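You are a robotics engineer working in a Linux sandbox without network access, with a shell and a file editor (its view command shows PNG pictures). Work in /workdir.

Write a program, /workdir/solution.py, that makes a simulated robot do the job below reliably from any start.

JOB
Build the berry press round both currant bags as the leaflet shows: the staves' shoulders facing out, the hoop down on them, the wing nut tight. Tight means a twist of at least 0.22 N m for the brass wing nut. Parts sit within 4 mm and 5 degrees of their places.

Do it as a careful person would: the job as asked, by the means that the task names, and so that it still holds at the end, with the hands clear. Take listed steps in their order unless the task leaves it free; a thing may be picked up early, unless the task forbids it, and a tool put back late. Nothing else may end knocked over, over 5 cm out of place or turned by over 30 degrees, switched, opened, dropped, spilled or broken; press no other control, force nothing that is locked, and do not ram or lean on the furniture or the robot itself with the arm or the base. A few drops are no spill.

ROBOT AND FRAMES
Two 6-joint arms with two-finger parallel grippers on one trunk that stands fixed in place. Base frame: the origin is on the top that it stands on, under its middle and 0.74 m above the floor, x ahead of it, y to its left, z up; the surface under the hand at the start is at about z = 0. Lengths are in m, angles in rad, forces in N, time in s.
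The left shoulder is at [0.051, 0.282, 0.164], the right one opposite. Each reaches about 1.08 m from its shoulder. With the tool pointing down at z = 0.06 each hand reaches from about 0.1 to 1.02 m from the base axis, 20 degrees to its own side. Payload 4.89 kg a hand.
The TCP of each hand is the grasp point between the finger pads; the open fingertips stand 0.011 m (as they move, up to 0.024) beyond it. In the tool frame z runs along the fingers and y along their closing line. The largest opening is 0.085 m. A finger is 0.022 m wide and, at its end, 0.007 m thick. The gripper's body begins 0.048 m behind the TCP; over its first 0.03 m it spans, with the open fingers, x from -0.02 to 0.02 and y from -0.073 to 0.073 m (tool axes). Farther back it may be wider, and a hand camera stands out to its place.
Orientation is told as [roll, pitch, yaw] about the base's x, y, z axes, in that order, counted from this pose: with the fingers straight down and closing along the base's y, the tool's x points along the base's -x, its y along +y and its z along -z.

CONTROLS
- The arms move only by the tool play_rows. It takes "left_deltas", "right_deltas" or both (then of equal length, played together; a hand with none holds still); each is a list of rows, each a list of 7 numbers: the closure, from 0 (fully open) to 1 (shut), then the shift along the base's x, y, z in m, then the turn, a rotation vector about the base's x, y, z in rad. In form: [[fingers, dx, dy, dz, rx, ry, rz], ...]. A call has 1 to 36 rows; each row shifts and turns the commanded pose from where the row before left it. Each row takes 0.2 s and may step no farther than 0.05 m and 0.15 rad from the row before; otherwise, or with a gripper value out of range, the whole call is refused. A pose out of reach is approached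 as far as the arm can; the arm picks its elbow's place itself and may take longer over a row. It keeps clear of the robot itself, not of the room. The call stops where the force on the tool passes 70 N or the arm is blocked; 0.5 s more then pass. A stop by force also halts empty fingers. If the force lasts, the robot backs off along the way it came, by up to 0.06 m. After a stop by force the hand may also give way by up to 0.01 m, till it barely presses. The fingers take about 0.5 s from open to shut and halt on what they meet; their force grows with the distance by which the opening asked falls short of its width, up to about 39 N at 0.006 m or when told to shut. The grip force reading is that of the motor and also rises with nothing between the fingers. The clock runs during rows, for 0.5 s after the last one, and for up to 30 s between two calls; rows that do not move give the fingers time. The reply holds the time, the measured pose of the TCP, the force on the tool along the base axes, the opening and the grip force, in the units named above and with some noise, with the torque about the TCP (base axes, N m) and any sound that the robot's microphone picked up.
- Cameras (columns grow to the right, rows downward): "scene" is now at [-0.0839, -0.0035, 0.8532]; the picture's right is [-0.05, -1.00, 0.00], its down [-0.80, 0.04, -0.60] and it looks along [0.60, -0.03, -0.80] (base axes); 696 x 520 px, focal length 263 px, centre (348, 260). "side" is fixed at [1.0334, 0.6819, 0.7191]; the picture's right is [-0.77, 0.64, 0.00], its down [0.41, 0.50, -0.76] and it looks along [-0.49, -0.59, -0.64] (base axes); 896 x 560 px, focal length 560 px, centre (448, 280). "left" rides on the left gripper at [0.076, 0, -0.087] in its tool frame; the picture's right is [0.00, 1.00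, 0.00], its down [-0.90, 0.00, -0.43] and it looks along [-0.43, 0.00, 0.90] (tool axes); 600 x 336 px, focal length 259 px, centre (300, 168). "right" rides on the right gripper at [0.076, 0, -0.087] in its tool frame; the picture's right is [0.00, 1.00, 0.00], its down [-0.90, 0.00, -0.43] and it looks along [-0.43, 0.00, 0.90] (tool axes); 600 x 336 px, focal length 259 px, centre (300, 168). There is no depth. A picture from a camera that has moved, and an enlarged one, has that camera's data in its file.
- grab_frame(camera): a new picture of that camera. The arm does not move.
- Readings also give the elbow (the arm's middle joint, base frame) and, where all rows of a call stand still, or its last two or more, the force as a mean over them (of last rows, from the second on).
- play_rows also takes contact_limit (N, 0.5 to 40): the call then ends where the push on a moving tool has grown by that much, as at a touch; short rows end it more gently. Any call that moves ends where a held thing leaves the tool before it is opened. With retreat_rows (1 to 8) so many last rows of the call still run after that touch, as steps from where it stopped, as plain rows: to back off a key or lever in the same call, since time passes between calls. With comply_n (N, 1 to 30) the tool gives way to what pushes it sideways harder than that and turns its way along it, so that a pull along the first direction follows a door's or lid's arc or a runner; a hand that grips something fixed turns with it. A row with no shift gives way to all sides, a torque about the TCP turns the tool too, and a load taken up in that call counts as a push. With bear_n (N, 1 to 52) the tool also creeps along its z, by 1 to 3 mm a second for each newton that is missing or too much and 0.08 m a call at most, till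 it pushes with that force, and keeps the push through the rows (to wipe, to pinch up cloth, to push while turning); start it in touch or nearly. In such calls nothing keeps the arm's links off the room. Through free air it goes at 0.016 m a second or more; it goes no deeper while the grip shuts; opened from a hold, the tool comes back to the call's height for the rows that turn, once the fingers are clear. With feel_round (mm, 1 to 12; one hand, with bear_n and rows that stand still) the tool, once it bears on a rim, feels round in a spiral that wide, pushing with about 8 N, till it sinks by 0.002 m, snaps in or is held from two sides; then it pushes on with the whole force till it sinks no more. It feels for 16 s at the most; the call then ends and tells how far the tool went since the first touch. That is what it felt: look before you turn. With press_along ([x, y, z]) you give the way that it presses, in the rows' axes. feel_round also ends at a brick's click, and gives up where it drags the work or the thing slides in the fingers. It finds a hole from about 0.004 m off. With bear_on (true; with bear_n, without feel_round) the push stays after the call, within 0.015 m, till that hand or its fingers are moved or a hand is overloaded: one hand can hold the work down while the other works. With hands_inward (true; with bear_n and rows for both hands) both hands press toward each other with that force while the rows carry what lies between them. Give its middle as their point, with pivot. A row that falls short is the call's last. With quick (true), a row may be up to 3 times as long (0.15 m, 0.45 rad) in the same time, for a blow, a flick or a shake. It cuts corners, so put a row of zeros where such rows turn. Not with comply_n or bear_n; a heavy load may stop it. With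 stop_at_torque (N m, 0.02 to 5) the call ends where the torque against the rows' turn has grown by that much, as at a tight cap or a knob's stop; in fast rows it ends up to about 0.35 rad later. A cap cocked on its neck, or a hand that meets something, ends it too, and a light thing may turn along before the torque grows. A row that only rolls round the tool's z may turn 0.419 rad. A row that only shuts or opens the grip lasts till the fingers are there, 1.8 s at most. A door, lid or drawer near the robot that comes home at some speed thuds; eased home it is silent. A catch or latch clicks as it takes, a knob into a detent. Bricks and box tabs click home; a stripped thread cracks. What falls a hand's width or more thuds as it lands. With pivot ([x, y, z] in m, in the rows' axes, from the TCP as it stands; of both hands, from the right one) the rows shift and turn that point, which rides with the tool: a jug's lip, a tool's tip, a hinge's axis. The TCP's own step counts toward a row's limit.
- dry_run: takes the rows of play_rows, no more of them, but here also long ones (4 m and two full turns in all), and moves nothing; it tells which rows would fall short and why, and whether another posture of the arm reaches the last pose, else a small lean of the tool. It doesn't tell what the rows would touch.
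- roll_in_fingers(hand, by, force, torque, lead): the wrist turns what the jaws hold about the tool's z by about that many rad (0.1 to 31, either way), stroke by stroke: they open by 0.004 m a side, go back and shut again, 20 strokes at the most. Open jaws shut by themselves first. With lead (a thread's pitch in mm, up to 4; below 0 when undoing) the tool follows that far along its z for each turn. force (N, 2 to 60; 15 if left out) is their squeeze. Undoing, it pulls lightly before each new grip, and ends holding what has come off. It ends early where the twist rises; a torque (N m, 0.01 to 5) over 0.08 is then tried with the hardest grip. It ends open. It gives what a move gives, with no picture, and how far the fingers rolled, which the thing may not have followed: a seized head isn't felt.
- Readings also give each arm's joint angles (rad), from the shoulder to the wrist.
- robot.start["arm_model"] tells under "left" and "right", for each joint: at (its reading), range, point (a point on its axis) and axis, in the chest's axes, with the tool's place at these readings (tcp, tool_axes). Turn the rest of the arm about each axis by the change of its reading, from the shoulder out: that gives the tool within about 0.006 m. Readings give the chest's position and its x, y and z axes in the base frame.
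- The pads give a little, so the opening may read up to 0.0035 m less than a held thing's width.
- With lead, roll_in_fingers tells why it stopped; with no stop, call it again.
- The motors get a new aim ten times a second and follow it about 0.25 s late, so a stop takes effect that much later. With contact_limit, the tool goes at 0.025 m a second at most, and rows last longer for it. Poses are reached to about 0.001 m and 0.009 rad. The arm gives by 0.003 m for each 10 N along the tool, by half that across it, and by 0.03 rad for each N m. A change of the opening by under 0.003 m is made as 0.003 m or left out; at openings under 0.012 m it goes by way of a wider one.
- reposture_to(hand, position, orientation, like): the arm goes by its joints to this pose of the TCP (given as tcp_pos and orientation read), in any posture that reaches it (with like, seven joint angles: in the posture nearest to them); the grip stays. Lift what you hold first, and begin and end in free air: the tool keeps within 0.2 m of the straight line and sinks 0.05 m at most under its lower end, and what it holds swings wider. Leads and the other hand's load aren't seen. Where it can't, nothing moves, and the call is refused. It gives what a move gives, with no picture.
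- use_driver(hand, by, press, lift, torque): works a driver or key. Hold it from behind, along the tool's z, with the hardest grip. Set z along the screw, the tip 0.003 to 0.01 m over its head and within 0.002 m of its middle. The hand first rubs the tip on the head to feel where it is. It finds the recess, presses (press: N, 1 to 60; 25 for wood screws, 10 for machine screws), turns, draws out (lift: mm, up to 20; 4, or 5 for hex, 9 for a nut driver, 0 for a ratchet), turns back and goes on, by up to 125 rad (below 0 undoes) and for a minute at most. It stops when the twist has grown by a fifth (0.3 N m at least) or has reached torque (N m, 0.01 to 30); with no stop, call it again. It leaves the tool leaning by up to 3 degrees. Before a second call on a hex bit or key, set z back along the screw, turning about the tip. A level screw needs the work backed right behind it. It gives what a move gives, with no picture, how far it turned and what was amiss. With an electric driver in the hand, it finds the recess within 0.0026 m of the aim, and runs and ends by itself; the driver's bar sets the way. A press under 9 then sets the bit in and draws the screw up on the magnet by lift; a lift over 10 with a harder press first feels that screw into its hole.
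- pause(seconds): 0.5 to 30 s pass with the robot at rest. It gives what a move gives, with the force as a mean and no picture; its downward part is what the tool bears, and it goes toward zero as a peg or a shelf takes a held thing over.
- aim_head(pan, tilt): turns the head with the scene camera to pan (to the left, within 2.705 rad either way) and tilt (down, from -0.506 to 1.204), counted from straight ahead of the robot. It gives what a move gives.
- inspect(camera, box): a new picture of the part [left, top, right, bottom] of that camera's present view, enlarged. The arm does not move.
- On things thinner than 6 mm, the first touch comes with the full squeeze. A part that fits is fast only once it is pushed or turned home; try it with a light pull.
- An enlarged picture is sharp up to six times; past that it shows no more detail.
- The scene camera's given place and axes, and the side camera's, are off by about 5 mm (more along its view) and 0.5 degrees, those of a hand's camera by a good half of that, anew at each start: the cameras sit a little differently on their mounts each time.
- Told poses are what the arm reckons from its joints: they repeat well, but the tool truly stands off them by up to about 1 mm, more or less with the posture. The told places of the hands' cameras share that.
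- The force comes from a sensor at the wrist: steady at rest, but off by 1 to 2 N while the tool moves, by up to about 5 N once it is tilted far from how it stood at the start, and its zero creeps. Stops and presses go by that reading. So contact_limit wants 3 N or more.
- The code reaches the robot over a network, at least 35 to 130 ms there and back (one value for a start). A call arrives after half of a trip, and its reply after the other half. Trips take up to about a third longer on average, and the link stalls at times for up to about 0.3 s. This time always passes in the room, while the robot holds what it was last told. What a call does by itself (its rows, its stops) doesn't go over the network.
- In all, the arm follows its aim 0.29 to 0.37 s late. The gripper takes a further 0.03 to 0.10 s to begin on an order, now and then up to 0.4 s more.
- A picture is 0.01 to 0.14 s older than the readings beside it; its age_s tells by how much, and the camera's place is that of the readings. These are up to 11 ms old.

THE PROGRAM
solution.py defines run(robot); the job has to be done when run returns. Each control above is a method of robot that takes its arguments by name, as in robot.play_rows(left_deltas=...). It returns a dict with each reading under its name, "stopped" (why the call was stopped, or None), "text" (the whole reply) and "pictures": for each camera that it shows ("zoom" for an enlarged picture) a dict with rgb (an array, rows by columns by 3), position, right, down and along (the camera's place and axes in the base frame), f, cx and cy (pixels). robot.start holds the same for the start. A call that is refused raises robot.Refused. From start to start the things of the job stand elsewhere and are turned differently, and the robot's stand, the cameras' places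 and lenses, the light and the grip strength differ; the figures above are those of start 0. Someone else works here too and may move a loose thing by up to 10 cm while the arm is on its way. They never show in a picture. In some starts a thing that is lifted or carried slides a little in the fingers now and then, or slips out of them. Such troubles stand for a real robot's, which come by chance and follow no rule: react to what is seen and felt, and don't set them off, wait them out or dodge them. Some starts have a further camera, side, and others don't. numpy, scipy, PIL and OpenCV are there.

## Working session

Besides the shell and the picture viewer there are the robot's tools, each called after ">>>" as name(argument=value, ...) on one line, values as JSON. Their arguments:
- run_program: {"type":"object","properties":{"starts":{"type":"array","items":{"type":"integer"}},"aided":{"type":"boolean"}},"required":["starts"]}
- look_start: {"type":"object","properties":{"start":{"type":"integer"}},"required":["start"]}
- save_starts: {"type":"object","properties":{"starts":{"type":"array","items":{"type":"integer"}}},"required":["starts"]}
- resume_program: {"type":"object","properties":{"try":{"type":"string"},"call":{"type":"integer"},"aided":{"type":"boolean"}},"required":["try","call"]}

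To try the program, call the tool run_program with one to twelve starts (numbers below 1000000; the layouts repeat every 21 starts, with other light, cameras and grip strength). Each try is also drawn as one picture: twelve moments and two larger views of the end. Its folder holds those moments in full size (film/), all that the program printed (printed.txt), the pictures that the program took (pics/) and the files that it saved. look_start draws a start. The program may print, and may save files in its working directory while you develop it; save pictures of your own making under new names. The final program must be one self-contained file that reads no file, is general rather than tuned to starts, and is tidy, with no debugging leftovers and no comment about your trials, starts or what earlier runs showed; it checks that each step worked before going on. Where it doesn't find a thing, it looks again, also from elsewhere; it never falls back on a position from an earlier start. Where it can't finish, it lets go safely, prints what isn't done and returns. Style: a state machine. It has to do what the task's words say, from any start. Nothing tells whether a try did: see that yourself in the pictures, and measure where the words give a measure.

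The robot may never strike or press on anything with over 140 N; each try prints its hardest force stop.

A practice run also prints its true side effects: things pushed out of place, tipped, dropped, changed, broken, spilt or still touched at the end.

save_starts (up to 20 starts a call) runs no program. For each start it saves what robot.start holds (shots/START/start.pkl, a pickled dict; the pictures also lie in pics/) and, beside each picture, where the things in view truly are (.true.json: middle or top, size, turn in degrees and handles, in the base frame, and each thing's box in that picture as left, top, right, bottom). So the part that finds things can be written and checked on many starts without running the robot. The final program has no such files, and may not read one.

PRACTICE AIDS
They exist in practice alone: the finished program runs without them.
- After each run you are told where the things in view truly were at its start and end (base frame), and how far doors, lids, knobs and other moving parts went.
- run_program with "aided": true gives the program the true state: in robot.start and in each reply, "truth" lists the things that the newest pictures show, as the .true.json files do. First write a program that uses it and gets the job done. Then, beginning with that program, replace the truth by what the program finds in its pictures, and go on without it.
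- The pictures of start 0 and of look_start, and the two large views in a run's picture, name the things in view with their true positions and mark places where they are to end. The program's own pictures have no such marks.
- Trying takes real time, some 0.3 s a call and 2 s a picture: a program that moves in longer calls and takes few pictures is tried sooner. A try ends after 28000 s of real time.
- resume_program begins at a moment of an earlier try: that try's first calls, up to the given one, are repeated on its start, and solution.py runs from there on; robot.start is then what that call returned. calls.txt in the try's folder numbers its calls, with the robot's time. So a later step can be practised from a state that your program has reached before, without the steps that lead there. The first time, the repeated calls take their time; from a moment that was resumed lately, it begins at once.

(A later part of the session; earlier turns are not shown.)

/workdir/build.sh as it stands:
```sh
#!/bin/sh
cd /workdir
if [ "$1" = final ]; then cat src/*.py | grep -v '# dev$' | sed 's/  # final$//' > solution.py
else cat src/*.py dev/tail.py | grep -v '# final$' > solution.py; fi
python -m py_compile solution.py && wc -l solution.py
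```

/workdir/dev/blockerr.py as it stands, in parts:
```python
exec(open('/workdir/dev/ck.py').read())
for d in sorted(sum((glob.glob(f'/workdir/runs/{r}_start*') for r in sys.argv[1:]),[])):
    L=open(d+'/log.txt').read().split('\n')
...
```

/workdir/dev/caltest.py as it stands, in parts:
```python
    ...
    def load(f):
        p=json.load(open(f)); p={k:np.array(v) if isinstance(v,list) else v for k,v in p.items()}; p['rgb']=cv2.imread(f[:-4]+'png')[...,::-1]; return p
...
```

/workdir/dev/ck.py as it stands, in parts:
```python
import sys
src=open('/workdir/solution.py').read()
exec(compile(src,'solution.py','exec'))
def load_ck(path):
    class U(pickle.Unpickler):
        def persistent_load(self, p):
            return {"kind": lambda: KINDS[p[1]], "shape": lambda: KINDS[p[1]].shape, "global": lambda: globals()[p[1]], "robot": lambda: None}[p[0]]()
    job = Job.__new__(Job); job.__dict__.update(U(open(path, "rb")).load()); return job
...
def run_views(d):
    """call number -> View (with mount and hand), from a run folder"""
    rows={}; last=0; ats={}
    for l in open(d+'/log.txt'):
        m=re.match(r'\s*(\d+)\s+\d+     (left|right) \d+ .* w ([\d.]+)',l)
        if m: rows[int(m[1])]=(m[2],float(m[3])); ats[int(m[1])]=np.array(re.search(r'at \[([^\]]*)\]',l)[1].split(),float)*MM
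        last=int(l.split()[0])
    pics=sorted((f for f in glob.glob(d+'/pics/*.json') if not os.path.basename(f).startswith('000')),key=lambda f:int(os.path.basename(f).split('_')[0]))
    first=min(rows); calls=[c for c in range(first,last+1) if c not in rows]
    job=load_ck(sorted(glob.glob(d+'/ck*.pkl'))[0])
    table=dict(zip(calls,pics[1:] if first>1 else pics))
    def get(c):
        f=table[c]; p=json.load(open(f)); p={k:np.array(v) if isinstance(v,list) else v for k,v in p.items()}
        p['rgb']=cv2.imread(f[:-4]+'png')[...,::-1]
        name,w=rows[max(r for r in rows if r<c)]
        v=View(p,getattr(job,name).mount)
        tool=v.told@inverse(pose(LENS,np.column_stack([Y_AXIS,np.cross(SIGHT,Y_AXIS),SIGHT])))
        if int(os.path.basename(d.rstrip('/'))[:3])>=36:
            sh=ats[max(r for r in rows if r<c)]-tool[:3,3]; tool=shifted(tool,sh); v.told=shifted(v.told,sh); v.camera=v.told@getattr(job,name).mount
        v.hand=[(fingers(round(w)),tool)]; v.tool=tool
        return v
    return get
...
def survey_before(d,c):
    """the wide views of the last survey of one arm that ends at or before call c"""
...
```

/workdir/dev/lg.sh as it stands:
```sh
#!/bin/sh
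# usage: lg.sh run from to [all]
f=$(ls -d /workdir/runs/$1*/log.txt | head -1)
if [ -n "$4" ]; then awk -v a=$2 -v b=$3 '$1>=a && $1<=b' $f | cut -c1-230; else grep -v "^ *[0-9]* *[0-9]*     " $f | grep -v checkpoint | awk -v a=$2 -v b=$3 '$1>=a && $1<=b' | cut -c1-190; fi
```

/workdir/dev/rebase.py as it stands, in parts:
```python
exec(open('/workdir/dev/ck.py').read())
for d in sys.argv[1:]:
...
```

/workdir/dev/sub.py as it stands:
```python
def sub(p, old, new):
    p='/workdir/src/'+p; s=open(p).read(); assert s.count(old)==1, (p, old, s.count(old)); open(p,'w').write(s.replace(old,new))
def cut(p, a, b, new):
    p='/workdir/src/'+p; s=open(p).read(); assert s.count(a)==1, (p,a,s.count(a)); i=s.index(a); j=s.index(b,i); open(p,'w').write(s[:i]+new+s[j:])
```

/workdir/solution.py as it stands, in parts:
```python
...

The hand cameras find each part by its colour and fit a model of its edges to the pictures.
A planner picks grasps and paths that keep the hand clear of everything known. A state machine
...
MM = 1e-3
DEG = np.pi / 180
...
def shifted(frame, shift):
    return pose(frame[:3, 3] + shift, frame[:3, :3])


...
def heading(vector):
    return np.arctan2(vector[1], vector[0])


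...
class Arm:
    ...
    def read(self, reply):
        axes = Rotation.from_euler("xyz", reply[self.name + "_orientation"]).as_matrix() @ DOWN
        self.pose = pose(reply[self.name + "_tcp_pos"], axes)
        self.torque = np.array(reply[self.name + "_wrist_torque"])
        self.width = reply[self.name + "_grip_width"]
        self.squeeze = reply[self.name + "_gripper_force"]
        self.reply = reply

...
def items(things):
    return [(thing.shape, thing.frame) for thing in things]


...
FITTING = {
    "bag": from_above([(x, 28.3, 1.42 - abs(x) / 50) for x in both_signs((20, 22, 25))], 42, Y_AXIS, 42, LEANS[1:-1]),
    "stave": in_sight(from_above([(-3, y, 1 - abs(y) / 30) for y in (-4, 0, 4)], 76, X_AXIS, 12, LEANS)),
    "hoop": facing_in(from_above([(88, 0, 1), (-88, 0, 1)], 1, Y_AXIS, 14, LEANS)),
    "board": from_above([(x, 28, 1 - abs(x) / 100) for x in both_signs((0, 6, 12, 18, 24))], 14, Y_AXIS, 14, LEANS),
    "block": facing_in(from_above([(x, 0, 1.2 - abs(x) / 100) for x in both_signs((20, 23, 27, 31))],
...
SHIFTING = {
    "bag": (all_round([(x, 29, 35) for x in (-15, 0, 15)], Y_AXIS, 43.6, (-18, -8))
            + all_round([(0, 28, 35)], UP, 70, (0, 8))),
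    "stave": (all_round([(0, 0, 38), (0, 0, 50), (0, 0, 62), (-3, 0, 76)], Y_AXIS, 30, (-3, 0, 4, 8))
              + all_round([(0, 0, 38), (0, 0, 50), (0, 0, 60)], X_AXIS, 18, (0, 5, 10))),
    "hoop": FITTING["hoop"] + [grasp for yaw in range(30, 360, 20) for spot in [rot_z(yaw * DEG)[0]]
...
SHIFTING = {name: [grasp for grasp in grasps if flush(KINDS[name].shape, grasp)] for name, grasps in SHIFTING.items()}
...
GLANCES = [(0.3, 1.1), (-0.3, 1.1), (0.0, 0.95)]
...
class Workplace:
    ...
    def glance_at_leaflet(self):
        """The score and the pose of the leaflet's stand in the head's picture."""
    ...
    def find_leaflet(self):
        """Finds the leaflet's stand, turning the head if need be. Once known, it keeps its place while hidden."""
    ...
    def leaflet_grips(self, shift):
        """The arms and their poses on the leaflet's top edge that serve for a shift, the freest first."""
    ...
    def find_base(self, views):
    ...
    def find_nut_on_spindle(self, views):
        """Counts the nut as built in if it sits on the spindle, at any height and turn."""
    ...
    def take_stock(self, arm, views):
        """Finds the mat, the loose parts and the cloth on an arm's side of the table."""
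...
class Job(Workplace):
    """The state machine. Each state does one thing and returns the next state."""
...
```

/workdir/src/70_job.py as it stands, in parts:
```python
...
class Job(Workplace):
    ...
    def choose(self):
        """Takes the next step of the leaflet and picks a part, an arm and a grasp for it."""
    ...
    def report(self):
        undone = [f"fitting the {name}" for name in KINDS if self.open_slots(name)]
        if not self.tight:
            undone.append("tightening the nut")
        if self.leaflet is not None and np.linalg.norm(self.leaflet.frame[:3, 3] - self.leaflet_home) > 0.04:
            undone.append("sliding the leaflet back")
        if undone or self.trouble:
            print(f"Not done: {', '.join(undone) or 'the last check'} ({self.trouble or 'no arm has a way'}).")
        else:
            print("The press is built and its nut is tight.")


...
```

```bash
cd /workdir && python - <<'EOF'
exec(open('/workdir/dev/sub.py').read())
sub('70_job.py','if self.leaflet is not None and np.linalg.norm(self.leaflet.frame[:3, 3] - self.leaflet_home)','if self.leaflet_home is not None and np.linalg.norm(self.leaflet.frame[:3, 3] - self.leaflet_home)')
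EOF
./build.sh && cat > /tmp/eq.py <<'EOF'
import sys
s=open('/workdir/dev/ck.py').read().replace("'/workdir/solution.py'",repr(sys.argv[1]))
exec(s)
def note(*a,level=1): pass
def show(*a,**k): pass
def checkpoint(*a,**k): pass
np.set_printoptions(precision=6)
def h(x): return np.round(np.asarray(x,float),6).tolist()
print({k:(len(v),round(float(sum(g.frame.sum()+g.worth for g in v)),6)) for d in (FITTING,SHIFTING) for k,v in d.items()})
for d,cks in (('037_start65',(91,317,628,665,721,761,794)),('040_start94',None)):
    d='/workdir/runs/'+d
    files=sorted(f for f in glob.glob(d+'/ck*.pkl') if os.path.basename(f)[6]=='.')
    files=[f for f in files if int(os.path.basename(f)[2:6]) in cks] if cks else files[::6]
    for f in files:
        j=load_ck(f)
        try: st=j.choose()
        except Exception as e: print(f,repr(e)); continue
        t=j.transfer; print(f[-10:],st.__name__,j.arm.name,j.part.kind.name,t.slot,h(t.merit),h(t.goal[:3].sum()),h(t.grasp.frame.sum()),t.onward is not None and h(t.onward.frame.sum()))
        print('  grips',[(a.name,h(g.sum())) for a,g,b in j.leaflet_grips(np.array([0,0.08,0]))[:3]])
d='/workdir/runs/037_start65'
for c in (659,715):
    side,views=survey_before(d,c)
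    ck=[b for b in sorted(glob.glob(d+'/ck*.pkl')) if int(os.path.basename(b)[2:6])<c]
    j=load_ck(ck[-1]); j.loose=[]; j.take_stock(getattr(j,side),views)
    print(c,[(p.kind.name,h(p.frame.sum())) for p in j.loose],h(j.mats[side].frame.sum()))
    j.base.frame=shifted(j.base.frame,[.05,0,0]); j.find_base(views); print(h(j.base.frame.sum()))
    j.find_nut_on_spindle(views)
j=load_ck(d+'/ck0091.pkl')
class R:
    def grab_frame(self,camera):
        p=json.load(open('/workdir/start0/pics/000_scene.json')); p={k:np.array(v) if isinstance(v,list) else v for k,v in p.items()}; p['rgb']=cv2.imread(glob.glob('/workdir/shots/0/pics/*scene.png')[0])[...,::-1]
        return {'pictures':{'scene':p}}
j.robot=R(); j.leaflet=None; j.find_leaflet(); print(h(j.leaflet.frame.sum()))
j.leaflet_home=j.leaflet.frame[:3,3]; j.report()
EOF
(python /tmp/eq.py /tmp/old_dev.py > /tmp/eq_old.txt 2>&1 &) ; python /tmp/eq.py /workdir/solution.py > /tmp/eq_new.txt 2>&1; sleep 8; diff /tmp/eq_old.txt /tmp/eq_new.txt; cut -c1-200 /tmp/eq_new.txt
```

```text
2538 solution.py
29c29
< Not done: fitting the bag, fitting the stave, fitting the hoop, fitting the board, fitting the block, fitting the plate, fitting the nut, tightening the nut (None).
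---
> Not done: fitting the bag, fitting the stave, fitting the hoop, fitting the board, fitting the block, fitting the plate, fitting the nut, tightening the nut (no arm has a way).
{'bag': (316, 598.290983), 'stave': (1140, 2150.802677), 'hoop': (48, 45.561212), 'board': (360, 623.083953), 'block': (524, 1014.688), 'plate': (460, 861.129919), 'nut': (332, 625.368754)}
ck0091.pkl approach right bag 0 0.903242 1.722131 0.583189 False
  grips [('right', -1.485963), ('right', -1.333042), ('right', -1.323725)]
ck0628.pkl approach left board None 0.338066 -1.918087 0.831405 False
  grips [('right', -1.352089), ('right', -1.512042), ('right', -1.521799)]
ck0665.pkl approach left board None 0.376981 -0.900647 3.538221 False
  grips [('right', -1.351915), ('right', -1.511851), ('right', -1.521606)]
ck0721.pkl approach left board None 1.140175 3.426806 2.054089 0.093061
  grips [('right', -1.350807), ('right', -1.510603), ('right', -1.520342)]
ck0761.pkl approach left board None 1.140175 3.426806 -1.945911 0.093061
  grips [('right', -1.351887), ('right', -1.521553), ('right', -1.5118)]
ck0794.pkl approach right board 0 0.412695 1.796645 1.047173 False
  grips [('right', -1.351887), ('right', -1.521553), ('right', -1.5118)]
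ck0091.pkl approach right bag 1 0.903242 1.417791 0.192905 False
  grips [('right', -0.925539), ('right', -1.1893), ('right', -0.936717)]
ck0241.pkl approach right stave 3 0.79155 3.373311 1.423169 False
  grips [('right', -0.925539), ('right', -1.1893), ('right', -0.936717)]
ck0381.pkl approach right stave None 0.839047 2.843902 1.064142 False
  grips [('right', -0.925539), ('right', -1.1893), ('right', -0.936717)]
ck0596.pkl approach left hoop 0 0.852439 1.410942 0.283403 False
  grips [('right', -0.925533), ('right', -1.18934), ('right', -0.936712)]
ck0784.pkl approach left block 0 0.571083 3.499208 -0.001343 False
  grips [('right', -0.925515), ('right', -1.18931), ('right', -0.936694)]
659 [('board', -0.091783), ('block', 2.73992), ('block', 4.626902), ('nut', 2.902013)] 4.866776
2.699466
715 [('block', 3.274696), ('block', 1.589949), ('nut', 2.897619), ('board', -0.926201)] 4.866951
2.698501
4.336461
Not done: fitting the bag, fitting the stave, fitting the hoop, fitting the board, fitting the block, fitting the plate, fitting the nut, tightening the nut (no arm has a way).
```

```bash
cd /workdir && cat >> solution.py <<'EOF'
def run(robot):
    job = Job(robot)
    for g in [None, *GLANCES]:
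        if g: robot.aim_head(pan=g[0], tilt=g[1])
        s, f = job.glance_at_leaflet(); print(g, s, f[:2, 3] / MM, heading(f[:, 0]) / DEG)
EOF
head -5 runs/040_start92/calls.txt
```

```text
1 1.8 s play_rows
2 3.8 s play_rows
3 3.9 s grab_frame
4 6.7 s play_rows
5 8.8 s play_rows
```

>>> resume_program(try="040_start92", call=2)

```text
start 92: the program crashed; ended at 4 s after 0 calls; force stops 0; side effects: none; picture: runs/041_start92/film.png
truly, at the start (base frame, m): red press base middle [0.482, -0.055, 0.099], turned 90.0 degrees; oak press stave middle [0.402, -0.467, 0.056], turned 180.0 degrees; oak press stave middle [0.538, -0.289, 0.056], turned -172.0 degrees; oak press stave middle [0.322, -0.227, 0.048], turned 94.0 degrees; oak press stave middle [0.402, -0.299, 0.056], turned 180.0 degrees; oak press stave middle [0.353, -0.291, 0.048], turned -105.0 degrees; oak press stave middle [0.519, -0.489, 0.056], turned 170.0 degrees; oak press stave middle [0.623, -0.454, 0.056], turned 153.0 degrees; oak press stave middle [0.347, -0.345, 0.048], turned -74.0 degrees; oak press stave middle [0.467, -0.299, 0.056], turned 0.0 degrees; oak press stave middle [0.434, -0.242, 0.056], turned 102.0 degrees; muslin currant bag middle [0.62, -0.225, 0.043], turned -150.0 degrees; half-round press board middle [0.617, 0.388, 0.022], turned 55.0 degrees; dark press block middle [0.397, 0.389, 0.02], turned 15.0 degrees; muslin currant bag middle [0.517, -0.384, 0.043], turned 108.0 degrees; half-round press board middle [0.609, 0.183, 0.022], turned -90.0 degrees
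truly, at the end (base frame, m): red press base middle [0.482, -0.055, 0.099], turned 90.0 degrees; oak press stave middle [0.402, -0.467, 0.056], turned 180.0 degrees; oak press stave middle [0.538, -0.289, 0.056], turned -172.0 degrees; oak press stave middle [0.322, -0.227, 0.048], turned 94.0 degrees; oak press stave middle [0.402, -0.299, 0.056], turned 180.0 degrees; oak press stave middle [0.353, -0.291, 0.048], turned -105.0 degrees; oak press stave middle [0.519, -0.489, 0.056], turned 170.0 degrees; oak press stave middle [0.623, -0.454, 0.056], turned 153.0 degrees; oak press stave middle [0.347, -0.345, 0.048], turned -74.0 degrees; oak press stave middle [0.467, -0.299, 0.056], turned 0.0 degrees; oak press stave middle [0.434, -0.242, 0.056], turned 102.0 degrees; muslin currant bag middle [0.62, -0.225, 0.043], turned -150.0 degrees; half-round press board middle [0.617, 0.388, 0.022], turned 55.0 degrees; dark press block middle [0.397, 0.389, 0.02], turned 15.0 degrees; muslin currant bag middle [0.517, -0.384, 0.043], turned 108.0 degrees; half-round press board middle [0.609, 0.183, 0.022], turned -90.0 degrees
Traceback (most recent call last):
  File "solution.py", line 2540, in run
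    job = Job(robot)
  File "solution.py", line 1908, in __init__
    super().__init__(robot)
    ~~~~~~~~~~~~~~~~^^^^^^^
  File "solution.py", line 1596, in __init__
    self.left, self.right = Arm(robot, "left"), Arm(robot, "right")
                            ~~~^^^^^^^^^^^^^^^
  File "solution.py", line 678, in __init__
    self.focal = robot.start["pictures"][name]["f"]
                 ~~~~~~~~~~~~~~~~~~~~~~~^^^^^^
KeyError: 'left'
```

```bash
cd /workdir && sed -i 's/^    job = Job(robot)$/    job = Job.__new__(Job); job.robot = robot/' solution.py && tail -6 solution.py
```

```text
    return job, getattr(job, state) if hasattr(job, state) else (lambda: globals()[state](job))
def run(robot):
    job = Job.__new__(Job); job.robot = robot
    for g in [None, *GLANCES]:
        if g: robot.aim_head(pan=g[0], tilt=g[1])
        s, f = job.glance_at_leaflet(); print(g, s, f[:2, 3] / MM, heading(f[:, 0]) / DEG)
```

>>> resume_program(try="040_start92", call=2)

```text
start 92: the program ran to its end; ended at 11 s after 7 calls; force stops 0; side effects: none; picture: runs/042_start92/film.png
truly, at the start (base frame, m): red press base middle [0.482, -0.055, 0.099], turned 90.0 degrees; oak press stave middle [0.402, -0.467, 0.056], turned 180.0 degrees; oak press stave middle [0.538, -0.289, 0.056], turned -172.0 degrees; oak press stave middle [0.322, -0.227, 0.048], turned 94.0 degrees; oak press stave middle [0.402, -0.299, 0.056], turned 180.0 degrees; oak press stave middle [0.353, -0.291, 0.048], turned -105.0 degrees; oak press stave middle [0.519, -0.489, 0.056], turned 170.0 degrees; oak press stave middle [0.623, -0.454, 0.056], turned 153.0 degrees; oak press stave middle [0.347, -0.345, 0.048], turned -74.0 degrees; oak press stave middle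 [0.467, -0.299, 0.056], turned 0.0 degrees; oak press stave middle [0.434, -0.242, 0.056], turned 102.0 degrees; muslin currant bag middle [0.62, -0.225, 0.043], turned -150.0 degrees; half-round press board middle [0.617, 0.388, 0.022], turned 55.0 degrees; dark press block middle [0.397, 0.389, 0.02], turned 15.0 degrees; muslin currant bag middle [0.517, -0.384, 0.043], turned 108.0 degrees; half-round press board middle [0.609, 0.183, 0.022], turned -90.0 degrees
truly, at the end (base frame, m): red press base middle [0.482, -0.055, 0.099], turned 90.0 degrees; oak press stave middle [0.402, -0.467, 0.056], turned 180.0 degrees; oak press stave middle [0.538, -0.289, 0.056], turned -172.0 degrees; oak press stave middle [0.322, -0.227, 0.048], turned 94.0 degrees; oak press stave middle [0.402, -0.299, 0.056], turned 180.0 degrees; oak press stave middle [0.353, -0.291, 0.048], turned -105.0 degrees; oak press stave middle [0.519, -0.489, 0.056], turned 170.0 degrees; oak press stave middle [0.623, -0.454, 0.056], turned 153.0 degrees; oak press stave middle [0.347, -0.345, 0.048], turned -74.0 degrees; oak press stave middle [0.467, -0.299, 0.056], turned 0.0 degrees; oak press stave middle [0.434, -0.242, 0.056], turned 102.0 degrees; muslin currant bag middle [0.62, -0.225, 0.043], turned -150.0 degrees; half-round press board middle [0.617, 0.388, 0.022], turned 55.0 degrees; dark press block middle [0.397, 0.389, 0.02], turned 15.0 degrees; muslin currant bag middle [0.517, -0.384, 0.043], turned 108.0 degrees; half-round press board middle [0.609, 0.183, 0.022], turned -90.0 degrees
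None 0.7415592496192915 [265.74 -79.52] -3.9342930805428993
(0.3, 1.1) 0.7542746667199142 [269.24 -79.4 ] -3.941504664998471
(-0.3, 1.1) 0.7297927595881271 [266.53 -77.32] -3.84586306539433
(0.0, 0.95) 0.735191165970047 [266.33 -79.55] -3.945145265378936
```

```bash
cd /workdir && ./build.sh && tail -2 solution.py
```

```text
2538 solution.py
    if os.path.exists("/workdir/dev/exp.py"): exec(open("/workdir/dev/exp.py").read(), globals())
    return job, getattr(job, state) if hasattr(job, state) else (lambda: globals()[state](job))
```

>>> run_program(starts=[99,100,101,102,103,105,106])

```text
start 99: the program ran to its end; ended at 1287 s after 643 calls; force stops 0; side effects: none; picture: runs/043_start99/film.png
truly, at the start (base frame, m): red press base middle [0.459, -0.006, 0.099], turned 92.0 degrees; oak press stave middle [0.41, -0.426, 0.056], turned -180.0 degrees; oak press stave middle [0.527, -0.265, 0.056], turned -110.0 degrees; oak press stave middle [0.345, -0.275, 0.048], turned 42.0 degrees; oak press stave middle [0.409, -0.258, 0.056], turned -180.0 degrees; oak press stave middle [0.344, -0.173, 0.048], turned -29.0 degrees; oak press stave middle [0.505, -0.445, 0.056], turned 147.0 degrees; oak press stave middle [0.474, -0.369, 0.056], turned 0.0 degrees; oak press stave middle [0.474, -0.313, 0.056], turned 0.0 degrees; oak press stave middle [0.474, -0.257, 0.056], turned 0.0 degrees; oak press stave middle [0.474, -0.201, 0.056], turned 0.0 degrees; muslin currant bag middle [0.601, -0.196, 0.043], turned -95.0 degrees; half-round press board middle [0.567, 0.464, 0.019], turned 2.0 degrees; dark press block middle [0.374, 0.42, 0.019], turned -76.0 degrees; muslin currant bag middle [0.609, -0.453, 0.043], turned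 165.0 degrees; half-round press board middle [0.667, 0.253, 0.019], turned -90.0 degrees
truly, at the end (base frame, m): red press base middle [0.459, -0.006, 0.099], turned 92.0 degrees; oak press stave middle [0.452, -0.073, 0.078], turned -87.0 degrees; oak press stave middle [0.385, 0.012, 0.078], turned 164.0 degrees; oak press stave middle [0.514, -0.025, 0.078], turned -16.0 degrees; oak press stave middle [0.513, 0.017, 0.078], turned 20.0 degrees; oak press stave middle [0.487, 0.05, 0.078], turned 56.0 degrees; oak press stave middle [0.412, -0.061, 0.078], turned -124.0 degrees; oak press stave middle [0.491, -0.059, 0.078], turned -52.0 degrees; oak press stave middle [0.386, -0.029, 0.078], turned -159.0 degrees; oak press stave middle [0.408, 0.047, 0.078], turned 129.0 degrees; oak press stave middle [0.447, 0.061, 0.078], turned 93.0 degrees; muslin currant bag middle [0.48, -0.003, 0.065], turned -87.0 degrees; half-round press board middle [0.418, -0.007, 0.114], turned 92.0 degrees; dark press block middle [0.45, 0.02, 0.14], turned 92.0 degrees; muslin currant bag middle [0.419, -0.008, 0.065], turned 92.0 degrees; half-round press board middle [0.482, -0.004, 0.114], turned -88.0 degrees
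  final hoop 0 0.747 0.241 0.49
  final board 0 0.781 1.33 0.564
  final board 1 0.746 1.53 0.592
  final block 0 0.756 1.64 0.33
  final block 1 0.771 1.3 0.6
  final plate 0 0.758 1.33 0.712
The press is built and its nut is tight.

start 100: the program ran to its end; ended at 1293 s after 673 calls; force stops 0; side effects: none; picture: runs/043_start100/film.png
truly, at the start (base frame, m): red press base middle [0.471, -0.017, 0.099], turned 97.0 degrees; oak press stave middle [0.612, -0.323, 0.056], turned 47.0 degrees; oak press stave middle [0.513, -0.465, 0.048], turned -100.0 degrees; oak press stave middle [0.343, -0.257, 0.048], turned -116.0 degrees; oak press stave middle [0.402, -0.249, 0.056], turned -180.0 degrees; oak press stave middle [0.343, -0.305, 0.048], turned 164.0 degrees; oak press stave middle [0.608, -0.424, 0.056], turned -97.0 degrees; oak press stave middle [0.636, -0.278, 0.056], turned 178.0 degrees; oak press stave middle [0.467, -0.305, 0.056], turned 0.0 degrees; oak press stave middle [0.467, -0.249, 0.056], turned 0.0 degrees; oak press stave middle [0.467, -0.193, 0.056], turned 0.0 degrees; muslin currant bag middle [0.546, -0.235, 0.043], turned 90.0 degrees; half-round press board middle [0.577, 0.428, 0.022], turned 159.0 degrees; dark press block middle [0.393, 0.451, 0.019], turned 65.0 degrees; muslin currant bag middle [0.55, -0.375, 0.043], turned -90.0 degrees; half-round press board middle [0.646, 0.26, 0.02], turned -73.0 degrees
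truly, at the end (base frame, m): red press base middle [0.471, -0.017, 0.099], turned 97.0 degrees; oak press stave middle [0.506, -0.067, 0.078], turned -47.0 degrees; oak press stave middle [0.469, -0.085, 0.078], turned -82.0 degrees; oak press stave middle [0.521, 0.01, 0.078], turned 25.0 degrees; oak press stave middle [0.415, 0.031, 0.078], turned 133.0 degrees; oak press stave middle [0.4, -0.046, 0.078], turned -155.0 degrees; oak press stave middle [0.428, -0.077, 0.078], turned -119.0 degrees; oak press stave middle [0.526, -0.031, 0.078], turned -10.0 degrees; oak press stave middle [0.395, -0.005, 0.078], turned 170.0 degrees; oak press stave middle [0.493, 0.04, 0.078], turned 62.0 degrees; oak press stave middle [0.452, 0.049, 0.078], turned 97.0 degrees; muslin currant bag middle [0.491, -0.016, 0.065], turned -82.0 degrees; half-round press board middle [0.428, -0.022, 0.114], turned 97.0 degrees; dark press block middle [0.458, 0.007, 0.14], turned -83.0 degrees; muslin currant bag middle [0.431, -0.022, 0.065], turned 96.0 degrees; half-round press board middle [0.493, -0.015, 0.114], turned -83.0 degrees
  final hoop 0 0.641 0.262 0.408
  final board 0 0.672 0.878 0.432
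  final board 1 0.716 1.03 0.514
  final block 0 0.668 0.541 0.38
  final block 1 0.742 0.202 1.12
  final plate 0 0.771 0.409 0.604
The press is built and its nut is tight.

start 101: the program ran to its end; ended at 1421 s after 728 calls; force stops 0; side effects: none; picture: runs/043_start101/film.png
truly, at the start (base frame, m): red press base middle [0.472, 0.1, 0.099], turned 90.0 degrees; oak press stave middle [0.305, -0.348, 0.009], turned 71.0 degrees; oak press stave middle [0.643, -0.045, 0.048], turned 100.0 degrees; oak press stave middle [0.347, -0.195, 0.048], turned -166.0 degrees; oak press stave middle [0.402, -0.149, 0.056], turned -180.0 degrees; oak press stave middle [0.402, -0.093, 0.056], turned -180.0 degrees; oak press stave middle [0.543, -0.241, 0.056], turned -53.0 degrees; oak press stave middle [0.577, -0.011, 0.009], turned -89.0 degrees; oak press stave middle [0.344, -0.072, 0.048], turned -139.0 degrees; oak press stave middle [0.467, -0.149, 0.056], turned 0.0 degrees; oak press stave middle [0.467, -0.093, 0.056], turned 0.0 degrees; muslin currant bag middle [0.557, -0.157, 0.043], turned 109.0 degrees; half-round press board middle [0.647, 0.545, 0.022], turned -118.0 degrees; dark press block middle [0.498, 0.539, 0.02], turned 157.0 degrees; muslin currant bag middle [0.564, -0.322, 0.043], turned -151.0 degrees; half-round press board middle [0.609, 0.333, 0.022], turned -90.0 degrees
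truly, at the end (base frame, m): red press base middle [0.472, 0.1, 0.099], turned 90.0 degrees; oak press stave middle [0.462, 0.033, 0.078], turned -90.0 degrees; oak press stave middle [0.526, 0.121, 0.078], turned 18.0 degrees; oak press stave middle [0.399, 0.079, 0.078], turned -162.0 degrees; oak press stave middle [0.526, 0.079, 0.078], turned -18.0 degrees; oak press stave middle [0.501, 0.154, 0.078], turned 54.0 degrees; oak press stave middle [0.502, 0.046, 0.078], turned -55.0 degrees; oak press stave middle [0.423, 0.045, 0.078], turned -126.0 degrees; oak press stave middle [0.422, 0.154, 0.078], turned 126.0 degrees; oak press stave middle [0.398, 0.12, 0.078], turned 162.0 degrees; oak press stave middle [0.462, 0.167, 0.078], turned 90.0 degrees; muslin currant bag middle [0.433, 0.1, 0.065], turned 90.0 degrees; half-round press board middle [0.496, 0.1, 0.114], turned -90.0 degrees; dark press block middle [0.462, 0.074, 0.14], turned -89.0 degrees; muslin currant bag middle [0.493, 0.101, 0.065], turned -91.0 degrees; half-round press board middle [0.429, 0.099, 0.114], turned 90.0 degrees
  final hoop 0 0.718 0.857 0.353
  final board 0 0.74 1.7 0.385
  final board 1 0.68 2.52 0.521
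  final block 0 0.665 1.23 0.353
  final block 1 0.785 1.2 0.573
  final plate 0 0.775 0.869 0.869
The press is built and its nut is tight.

start 102: the program ran to its end; ended at 1367 s after 666 calls; force stops 0; side effects: none; picture: runs/043_start102/film.png
truly, at the start (base frame, m): red press base middle [0.451, -0.069, 0.099], turned 84.0 degrees; oak press stave middle [0.503, -0.465, 0.056], turned -165.0 degrees; oak press stave middle [0.309, -0.454, 0.015], turned 93.0 degrees; oak press stave middle [0.402, -0.355, 0.056], turned -180.0 degrees; oak press stave middle [0.402, -0.299, 0.056], turned -180.0 degrees; oak press stave middle [0.365, -0.243, 0.048], turned 170.0 degrees; oak press stave middle [0.623, -0.491, 0.056], turned -77.0 degrees; oak press stave middle [0.622, -0.433, 0.056], turned 96.0 degrees; oak press stave middle [0.346, -0.314, 0.048], turned 93.0 degrees; oak press stave middle [0.467, -0.299, 0.056], turned 0.0 degrees; oak press stave middle [0.467, -0.243, 0.056], turned 0.0 degrees; muslin currant bag middle [0.659, -0.246, 0.041], turned -166.0 degrees; half-round press board middle [0.652, 0.404, 0.019], turned -47.0 degrees; dark press block middle [0.511, 0.399, 0.02], turned -93.0 degrees; muslin currant bag middle [0.55, -0.295, 0.043], turned 77.0 degrees; half-round press board middle [0.619, 0.168, 0.022], turned -97.0 degrees
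truly, at the end (base frame, m): red press base middle [0.451, -0.069, 0.099], turned 84.0 degrees; oak press stave middle [0.502, -0.095, 0.078], turned -24.0 degrees; oak press stave middle [0.475, -0.126, 0.078], turned -61.0 degrees; oak press stave middle [0.507, -0.054, 0.078], turned 12.0 degrees; oak press stave middle [0.38, -0.04, 0.078], turned 156.0 degrees; oak press stave middle [0.408, -0.009, 0.078], turned 121.0 degrees; oak press stave middle [0.434, -0.134, 0.078], turned -96.0 degrees; oak press stave middle [0.396, -0.117, 0.078], turned -131.0 degrees; oak press stave middle [0.376, -0.081, 0.078], turned -168.0 degrees; oak press stave middle [0.486, -0.018, 0.078], turned 48.0 degrees; oak press stave middle [0.448, 0.0, 0.078], turned 84.0 degrees; muslin currant bag middle [0.472, -0.07, 0.065], turned -95.0 degrees; half-round press board middle [0.409, -0.064, 0.114], turned 84.0 degrees; dark press block middle [0.445, -0.043, 0.14], turned -95.0 degrees; muslin currant bag middle [0.412, -0.065, 0.065], turned 84.0 degrees; half-round press board middle [0.474, -0.07, 0.114], turned -96.0 degrees
  final hoop 0 0.61 0.878 0.747
  final board 0 0.694 0.668 0.282
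  final board 1 0.7 1.31 0.425
  final block 0 0.66 0.633 0.339
  final block 1 0.72 1.12 0.919
  final plate 0 0.739 0.712 1.29
The press is built and its nut is tight.

start 103: the program ran to its end; ended at 1512 s after 781 calls; force stops 0; side effects: none; picture: runs/043_start103/film.png
truly, at the start (base frame, m): red press base middle [0.452, 0.036, 0.099], turned 90.0 degrees; oak press stave middle [0.624, -0.328, 0.056], turned -60.0 degrees; oak press stave middle [0.402, -0.311, 0.056], turned 180.0 degrees; oak press stave middle [0.402, -0.255, 0.056], turned -180.0 degrees; oak press stave middle [0.402, -0.199, 0.056], turned -180.0 degrees; oak press stave middle [0.36, -0.223, 0.048], turned -12.0 degrees; oak press stave middle [0.473, -0.45, 0.015], turned -22.0 degrees; oak press stave middle [0.31, -0.347, 0.009], turned 28.0 degrees; oak press stave middle [0.467, -0.255, 0.056], turned 0.0 degrees; oak press stave middle [0.434, -0.146, 0.056], turned 5.0 degrees; oak press stave middle [0.348, -0.121, 0.048], turned 166.0 degrees; muslin currant bag middle [0.527, -0.155, 0.043], turned 70.0 degrees; half-round press board middle [0.608, 0.471, 0.022], turned 179.0 degrees; dark press block middle [0.397, 0.508, 0.02], turned 1.0 degrees; muslin currant bag middle [0.55, -0.325, 0.043], turned -90.0 degrees; half-round press board middle [0.659, 0.259, 0.02], turned -152.0 degrees
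truly, at the end (base frame, m): red press base middle [0.452, 0.036, 0.099], turned 90.0 degrees; oak press stave middle [0.482, -0.018, 0.078], turned -54.0 degrees; oak press stave middle [0.379, 0.015, 0.078], turned -161.0 degrees; oak press stave middle [0.506, 0.016, 0.078], turned -17.0 degrees; oak press stave middle [0.402, 0.09, 0.078], turned 127.0 degrees; oak press stave middle [0.505, 0.057, 0.078], turned 19.0 degrees; oak press stave middle [0.443, -0.031, 0.078], turned -89.0 degrees; oak press stave middle [0.403, -0.018, 0.078], turned -125.0 degrees; oak press stave middle [0.378, 0.057, 0.078], turned 162.0 degrees; oak press stave middle [0.441, 0.103, 0.078], turned 91.0 degrees; oak press stave middle [0.481, 0.091, 0.078], turned 55.0 degrees; muslin currant bag middle [0.472, 0.037, 0.065], turned -89.0 degrees; half-round press board middle [0.409, 0.034, 0.114], turned 91.0 degrees; dark press block middle [0.443, 0.061, 0.14], turned -89.0 degrees; muslin currant bag middle [0.411, 0.035, 0.065], turned 90.0 degrees; half-round press board middle [0.475, 0.036, 0.114], turned -89.0 degrees
!! Setback the left arm did not arrive: stopped in row 12 (left hand): the held thing left the tool; the commanded pose is now the measured one
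  final hoop 0 0.703 1.39 0.738
  final board 0 0.71 2.05 0.231
  final board 1 0.712 1.69 0.463
  final block 0 0.672 2.24 0.725
  final block 1 0.725 0.779 1.06
  final plate 0 0.77 0.796 0.594
The press is built and its nut is tight.

start 105: the program ran to its end; ended at 1451 s after 763 calls; force stops 0; side effects: none; picture: runs/043_start105/film.png
truly, at the start (base frame, m): red press base middle [0.479, -0.011, 0.099], turned 94.0 degrees; oak press stave middle [0.419, -0.435, 0.056], turned -178.0 degrees; oak press stave middle [0.362, -0.423, 0.048], turned 153.0 degrees; oak press stave middle [0.416, -0.323, 0.056], turned -178.0 degrees; oak press stave middle [0.343, -0.256, 0.048], turned -91.0 degrees; oak press stave middle [0.346, -0.326, 0.048], turned 76.0 degrees; oak press stave middle [0.544, -0.44, 0.056], turned 60.0 degrees; oak press stave middle [0.53, -0.375, 0.056], turned -77.0 degrees; oak press stave middle [0.48, -0.321, 0.056], turned 2.0 degrees; oak press stave middle [0.345, -0.206, 0.048], turned 128.0 degrees; oak press stave middle [0.477, -0.209, 0.056], turned 2.0 degrees; muslin currant bag middle [0.557, -0.249, 0.043], turned 92.0 degrees; half-round press board middle [0.654, 0.365, 0.021], turned 74.0 degrees; dark press block middle [0.658, 0.461, 0.012], turned 81.0 degrees; muslin currant bag middle [0.637, -0.433, 0.043], turned -100.0 degrees; half-round press board middle [0.609, 0.233, 0.022], turned -90.0 degrees
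truly, at the end (base frame, m): red press base middle [0.479, -0.012, 0.099], turned 94.0 degrees; oak press stave middle [0.535, -0.028, 0.078], turned -14.0 degrees; oak press stave middle [0.513, -0.064, 0.078], turned -50.0 degrees; oak press stave middle [0.404, 0.003, 0.078], turned 166.0 degrees; oak press stave middle [0.531, 0.013, 0.078], turned 22.0 degrees; oak press stave middle [0.407, -0.038, 0.078], turned -158.0 degrees; oak press stave middle [0.434, -0.069, 0.078], turned -121.0 degrees; oak press stave middle [0.474, -0.079, 0.078], turned -86.0 degrees; oak press stave middle [0.426, 0.039, 0.078], turned 130.0 degrees; oak press stave middle [0.504, 0.045, 0.078], turned 58.0 degrees; oak press stave middle [0.464, 0.055, 0.078], turned 95.0 degrees; muslin currant bag middle [0.5, -0.011, 0.065], turned -86.0 degrees; half-round press board middle [0.437, -0.015, 0.114], turned 94.0 degrees; dark press block middle [0.467, 0.013, 0.14], turned -86.0 degrees; muslin currant bag middle [0.438, -0.015, 0.065], turned 93.0 degrees; half-round press board middle [0.501, -0.011, 0.114], turned -86.0 degrees
!! Setback the right arm did not arrive: stopped in row 13 (right hand): the held thing left the tool; the commanded pose is now the measured one
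  final hoop 0 0.688 1.07 0.457
  final board 0 0.704 0.9 0.366
  final board 1 0.697 1.06 0.522
  final block 0 0.632 1.23 0.585
  final block 1 0.659 0.212 0.86
  final plate 0 0.805 0.477 0.408
The press is built and its nut is tight.

start 106: the program ran to its end; ended at 1629 s after 887 calls; force stops 0; side effects: none; picture: runs/043_start106/film.png
truly, at the start (base frame, m): red press base middle [0.451, -0.058, 0.099], turned 89.0 degrees; oak press stave middle [0.526, -0.476, 0.056], turned -51.0 degrees; oak press stave middle [0.641, -0.378, 0.056], turned -16.0 degrees; oak press stave middle [0.402, -0.355, 0.056], turned -180.0 degrees; oak press stave middle [0.402, -0.299, 0.056], turned -180.0 degrees; oak press stave middle [0.342, -0.315, 0.048], turned 109.0 degrees; oak press stave middle [0.6, -0.581, 0.009], turned 59.0 degrees; oak press stave middle [0.641, -0.447, 0.056], turned -120.0 degrees; oak press stave middle [0.467, -0.355, 0.056], turned 0.0 degrees; oak press stave middle [0.467, -0.299, 0.056], turned 0.0 degrees; oak press stave middle [0.345, -0.222, 0.048], turned 97.0 degrees; muslin currant bag middle [0.663, -0.198, 0.039], turned -5.0 degrees; half-round press board middle [0.595, 0.391, 0.022], turned -168.0 degrees; dark press block middle [0.467, 0.384, 0.02], turned 87.0 degrees; muslin currant bag middle [0.513, -0.333, 0.043], turned -87.0 degrees; half-round press board middle [0.648, 0.128, 0.021], turned 111.0 degrees
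truly, at the end (base frame, m): red press base middle [0.451, -0.058, 0.099], turned 89.0 degrees; oak press stave middle [0.401, -0.112, 0.078], turned -126.0 degrees; oak press stave middle [0.505, -0.079, 0.078], turned -19.0 degrees; oak press stave middle [0.377, -0.078, 0.078], turned -163.0 degrees; oak press stave middle [0.378, -0.036, 0.078], turned 162.0 degrees; oak press stave middle [0.505, -0.038, 0.078], turned 17.0 degrees; oak press stave middle [0.441, -0.125, 0.078], turned -90.0 degrees; oak press stave middle [0.48, -0.113, 0.078], turned -55.0 degrees; oak press stave middle [0.403, -0.003, 0.078], turned 125.0 degrees; oak press stave middle [0.481, -0.004, 0.078], turned 53.0 degrees; oak press stave middle [0.442, 0.009, 0.078], turned 89.0 degrees; muslin currant bag middle [0.412, -0.056, 0.065], turned 89.0 degrees; half-round press board middle [0.474, -0.059, 0.114], turned -91.0 degrees; dark press block middle [0.442, -0.033, 0.14], turned -90.0 degrees; muslin currant bag middle [0.472, -0.059, 0.065], turned -90.0 degrees; half-round press board middle [0.409, -0.059, 0.114], turned 90.0 degrees
!! Setback the hand caught on its way up
!! Setback the right arm did not arrive: stopped in row 6 (right hand): the held thing left the tool; the commanded pose is now the measured one
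!! Setback the plate does not lie as it seemed
!! Setback the right arm did not arrive: stopped in row 14 (right hand): the held thing left the tool; the commanded pose is now the measured one
  final hoop 0 0.634 0.797 0.373
  final board 0 0.67 0.661 0.277
  final board 1 0.746 1.45 0.506
  final block 0 0.676 0.992 0.491
  final block 1 0.75 1.37 0.864
  final plate 0 0.725 0.976 0.704
The press is built and its nut is tight.
```

```bash
cd /workdir; c=$(grep 'hand caught' runs/043_start106/log.txt | awk '{print $1}'); dev/lg.sh 043_start106 $((c-22)) $((c+3)) all | cut -c1-210; dev/lg.sh 043_start106 $((c+3)) $((c+70)) | grep -v 'audit\|again' | head -30
```

```text
 138   297     right 4 {} at [603.0 -178.7 141.5] roll -0.198 F [0.4 0.9 -0.2] T [-0.1 0.03 -0.04] w 40.5 None
 139   298     right 5 {} at [601.8 -138.5 150.1] roll -0.271 F [0.5 0.3 0.1] T [-0.03 0.05 0.01] w 40.5 None
 140   298   seen 0.931 newest 0.905 [-0.217 0.308 -0.614] 0.253 tilt 0.181 z -0.659
 140   298 checkpoint  1
 140   299 == bag 1 right [0.514 -0.332 0.043] merit 0.168 16 3 give 0 t 263.5
 141   301     right 3 {} at [601.8 -138.6 150.1] roll -0.27 F [0.5 0.7 -0.1] T [-0.07 0.05 -0.01] w 58.3 None
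 142   305     right 17 {} at [564.9 -353.0 175.8] roll -1.27 F [0 0.3 0.5] T [-0.06 0 0.01] w 58.3 None
 143   306   seen 0.625 newest 0.625 [-0.5 0.264 0.06] 0.921 tilt 1.43 z 7.42
 144   307     right 6 {} at [514.8 -355.0 120.2] roll -1.24 F [0.4 0.3 1] T [-0.06 0.05 0.02] w 58.3 None
 145   308     right 4 {'contact_limit': 8} at [514.3 -356.0 106.0] roll -1.23 F [-0.1 -0.1 0.9] T [-0.02 -0.02 0.02] w 58.3 None
 146   309   seen 0.723 newest 0.813 [-0.08 -0.204 0.08] 0.391 tilt 1.14 z 7.7
 147   309     right 4 {} at [514.2 -355.9 106.0] roll -1.21 F [-0.4 0 0.8] T [-0.03 -0.06 0] w 58.3 None
 148   310     right 8 {'contact_limit': 6} at [514.6 -355.6 76] roll -1.22 F [-0.1 0.1 0.8] T [-0.04 -0.04 0.01] w 58.3 None
 149   311     right 3 {} at [514.5 -355.6 76.2] roll -1.22 F [-0.5 -0.1 0.6] T [-0.01 -0.06 0.02] w 42.4 None
 150   312     right 3 {} at [514.5 -355.6 76.2] roll -1.22 F [-0.6 -0.2 0.7] T [-0.02 -0.07 0.01] w 42.4 None
 150   312   gripped 0.4 23.6 [-0.6 -0.2 0.7]
 151   313     right 6 {'contact_limit': 20} at [514.6 -355.5 96.1] roll -1.22 F [0.2 0.2 -1.5] T [-0.08 0.01 0.01] w 41.3 None
 152   317     right 21 {} at [470.1 -81.6 284.5] roll -1.91 F [0.2 -0.5 -1.2] T [0 0 0.02] w 41.3 None
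 153   319   in hand 0.562 0.728 [-3.6 0.6 9.7] [1.4 -0.3 -1] 41.3
 154   320   base 0.913 [0.377 0.168 -0.251] 0.0766
 155   321     right 5 {} at [473.8 -81.1 294.0] roll -1.94 F [0 0 -1.4] T [-0.04 0.01 0.01] w 41.3 None
 156   327     right 34 {'contact_limit': 8} at [469.3 -81.2 126.4] roll -1.94 F [0.1 -0.2 -1] T [-0.09 -0.01 0.03] w 41.3 None
 157   331     right 19 {'contact_limit': 6} at [469.1 -81 108.2] roll -1.94 F [0.3 -0.5 -1.3] T [-0.05 0.01 0.04] w 41.3 stopped in row 19 (right hand): the force on the tool changed by as much as was asked; t
 157   331   lowered [-0.245 -0.182 -0.178] [0.3 -0.5 -1.3] [-0.05 0.01 0.04] True
 158   332     right 3 {} at [469.3 -81.4 108.4] roll -1.94 F [1.5 -2.2 1] T [-0.04 -0.01 0.06] w 48.1 None
 159   334     right 6 {'contact_limit': 8} at [468.0 -81.3 118.1] roll -1.94 F [-0.1 -0.7 1.2] T [0.04 -0.03 0.01] w 48.3 stopped in row 4 (right hand): the force on the tool changed by as much as was asked; t
 159   334 !! Setback the hand caught on its way up
 160   338     right 24 {'contact_limit': 15} at [468.7 -80.5 237.2] roll -1.94 F [0 -0.1 0] T [0.02 0 0] w 48.3 None
 161   339 leaflet 0.824 [0.293 -0.013] -6.3
 162   342     right 23 {} at [516.3 -488.4 341.8] roll 0.484 F [-0.5 -0.5 0.6] T [0.04 -0.11 -0.05] w 48.3 None
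 187   366   base 0.859 [-0.601 0.472 -0.332] -0.0377
 193   374   base 0.874 [0.705 -0.077 -0.724] 0.0129
 193   383   reconsider stave 0.636 0.637 0.00612
 193   384   reconsider stave 0.63 0.633 0.0397
 193   387   reconsider stave 0.601 0.605 1.51
 193   388   reconsider stave 0.582 0.603 0.438
 193   388 stock right missing {}
 193   389 == stave 0 right [0.345 -0.221 0.048] merit 0.955 16 10 give 0 t 338.2
 196   399   seen 0.876 newest 0.876 [0.003 -0.215 0.003] 0.297 tilt 0.0533 z -0.437
 199   402   seen 0.897 newest 0.864 [0.045 -0.043 -0.089] 0.0299 tilt 0.0798 z -0.53
 202   405   gripped -0.1 24.2 [0.4 0.6 0.3]
 205   412   in hand 0.619 0.794 [2.5 0.9 6.9] [1.1 0.3 -1.1] 11.9
 206   414   base 0.883 [-0.4 -1.2 -0.7] 0.00235
 209   421   lowered [0.8 0.4 -1.3] [0.2 -0.2 5.6] [-0.05 0.16 0.03] False
 215   427   base 0.86 [0.281 0.324 -0.654] -0.0591
 216   428   seen 0.825 newest 0.805 [0.028 -0.025 -0.672] 0.0735 tilt 0.0474 z 29.3
 216   428   misfit 1.05 0.0475
 216   429 == stave 1 right [0.615 -0.176 0.048] merit 0.955 16 10 give 0 t 392.4
 219   435   seen 0.746 newest 0.746 [0.4 -1 0] 1.52 tilt 0.302 z -0.28
 222   438   seen 0.812 newest 0.861 [0.167 0.331 0.457] 0.156 tilt 0.404 z 0.147
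 225   440   gripped -0.1 24.3 [0.5 0.2 0]
 228   447   in hand 0.865 0.798 [-0.2 0.3 1.3] [-0.132 0.26 -0.212] 11.9
 229   449   base 0.868 [0.119 0.15 -0.754] 0.0389
```

```bash
cd /workdir && ./build.sh final && wc -l solution.py && awk 'length($0)>120' solution.py | wc -l && python dev/names.py; grep -nE "note\(|show\(|checkpoint\(|\.force|open\(|# dev" solution.py | head; python -c "import ast;ast.parse(open('solution.py').read())"; cat build.sh
```

```text
2431 solution.py
2431 solution.py
0
unused globals ['flush', 'run']
unused attrs []
unknown attrs ['FULL']
#!/bin/sh
cd /workdir
if [ "$1" = final ]; then cat src/*.py | grep -v '# dev$' | sed 's/  # final$//' > solution.py
else cat src/*.py dev/tail.py | grep -v '# final$' > solution.py; fi
python -m py_compile solution.py && wc -l solution.py
```

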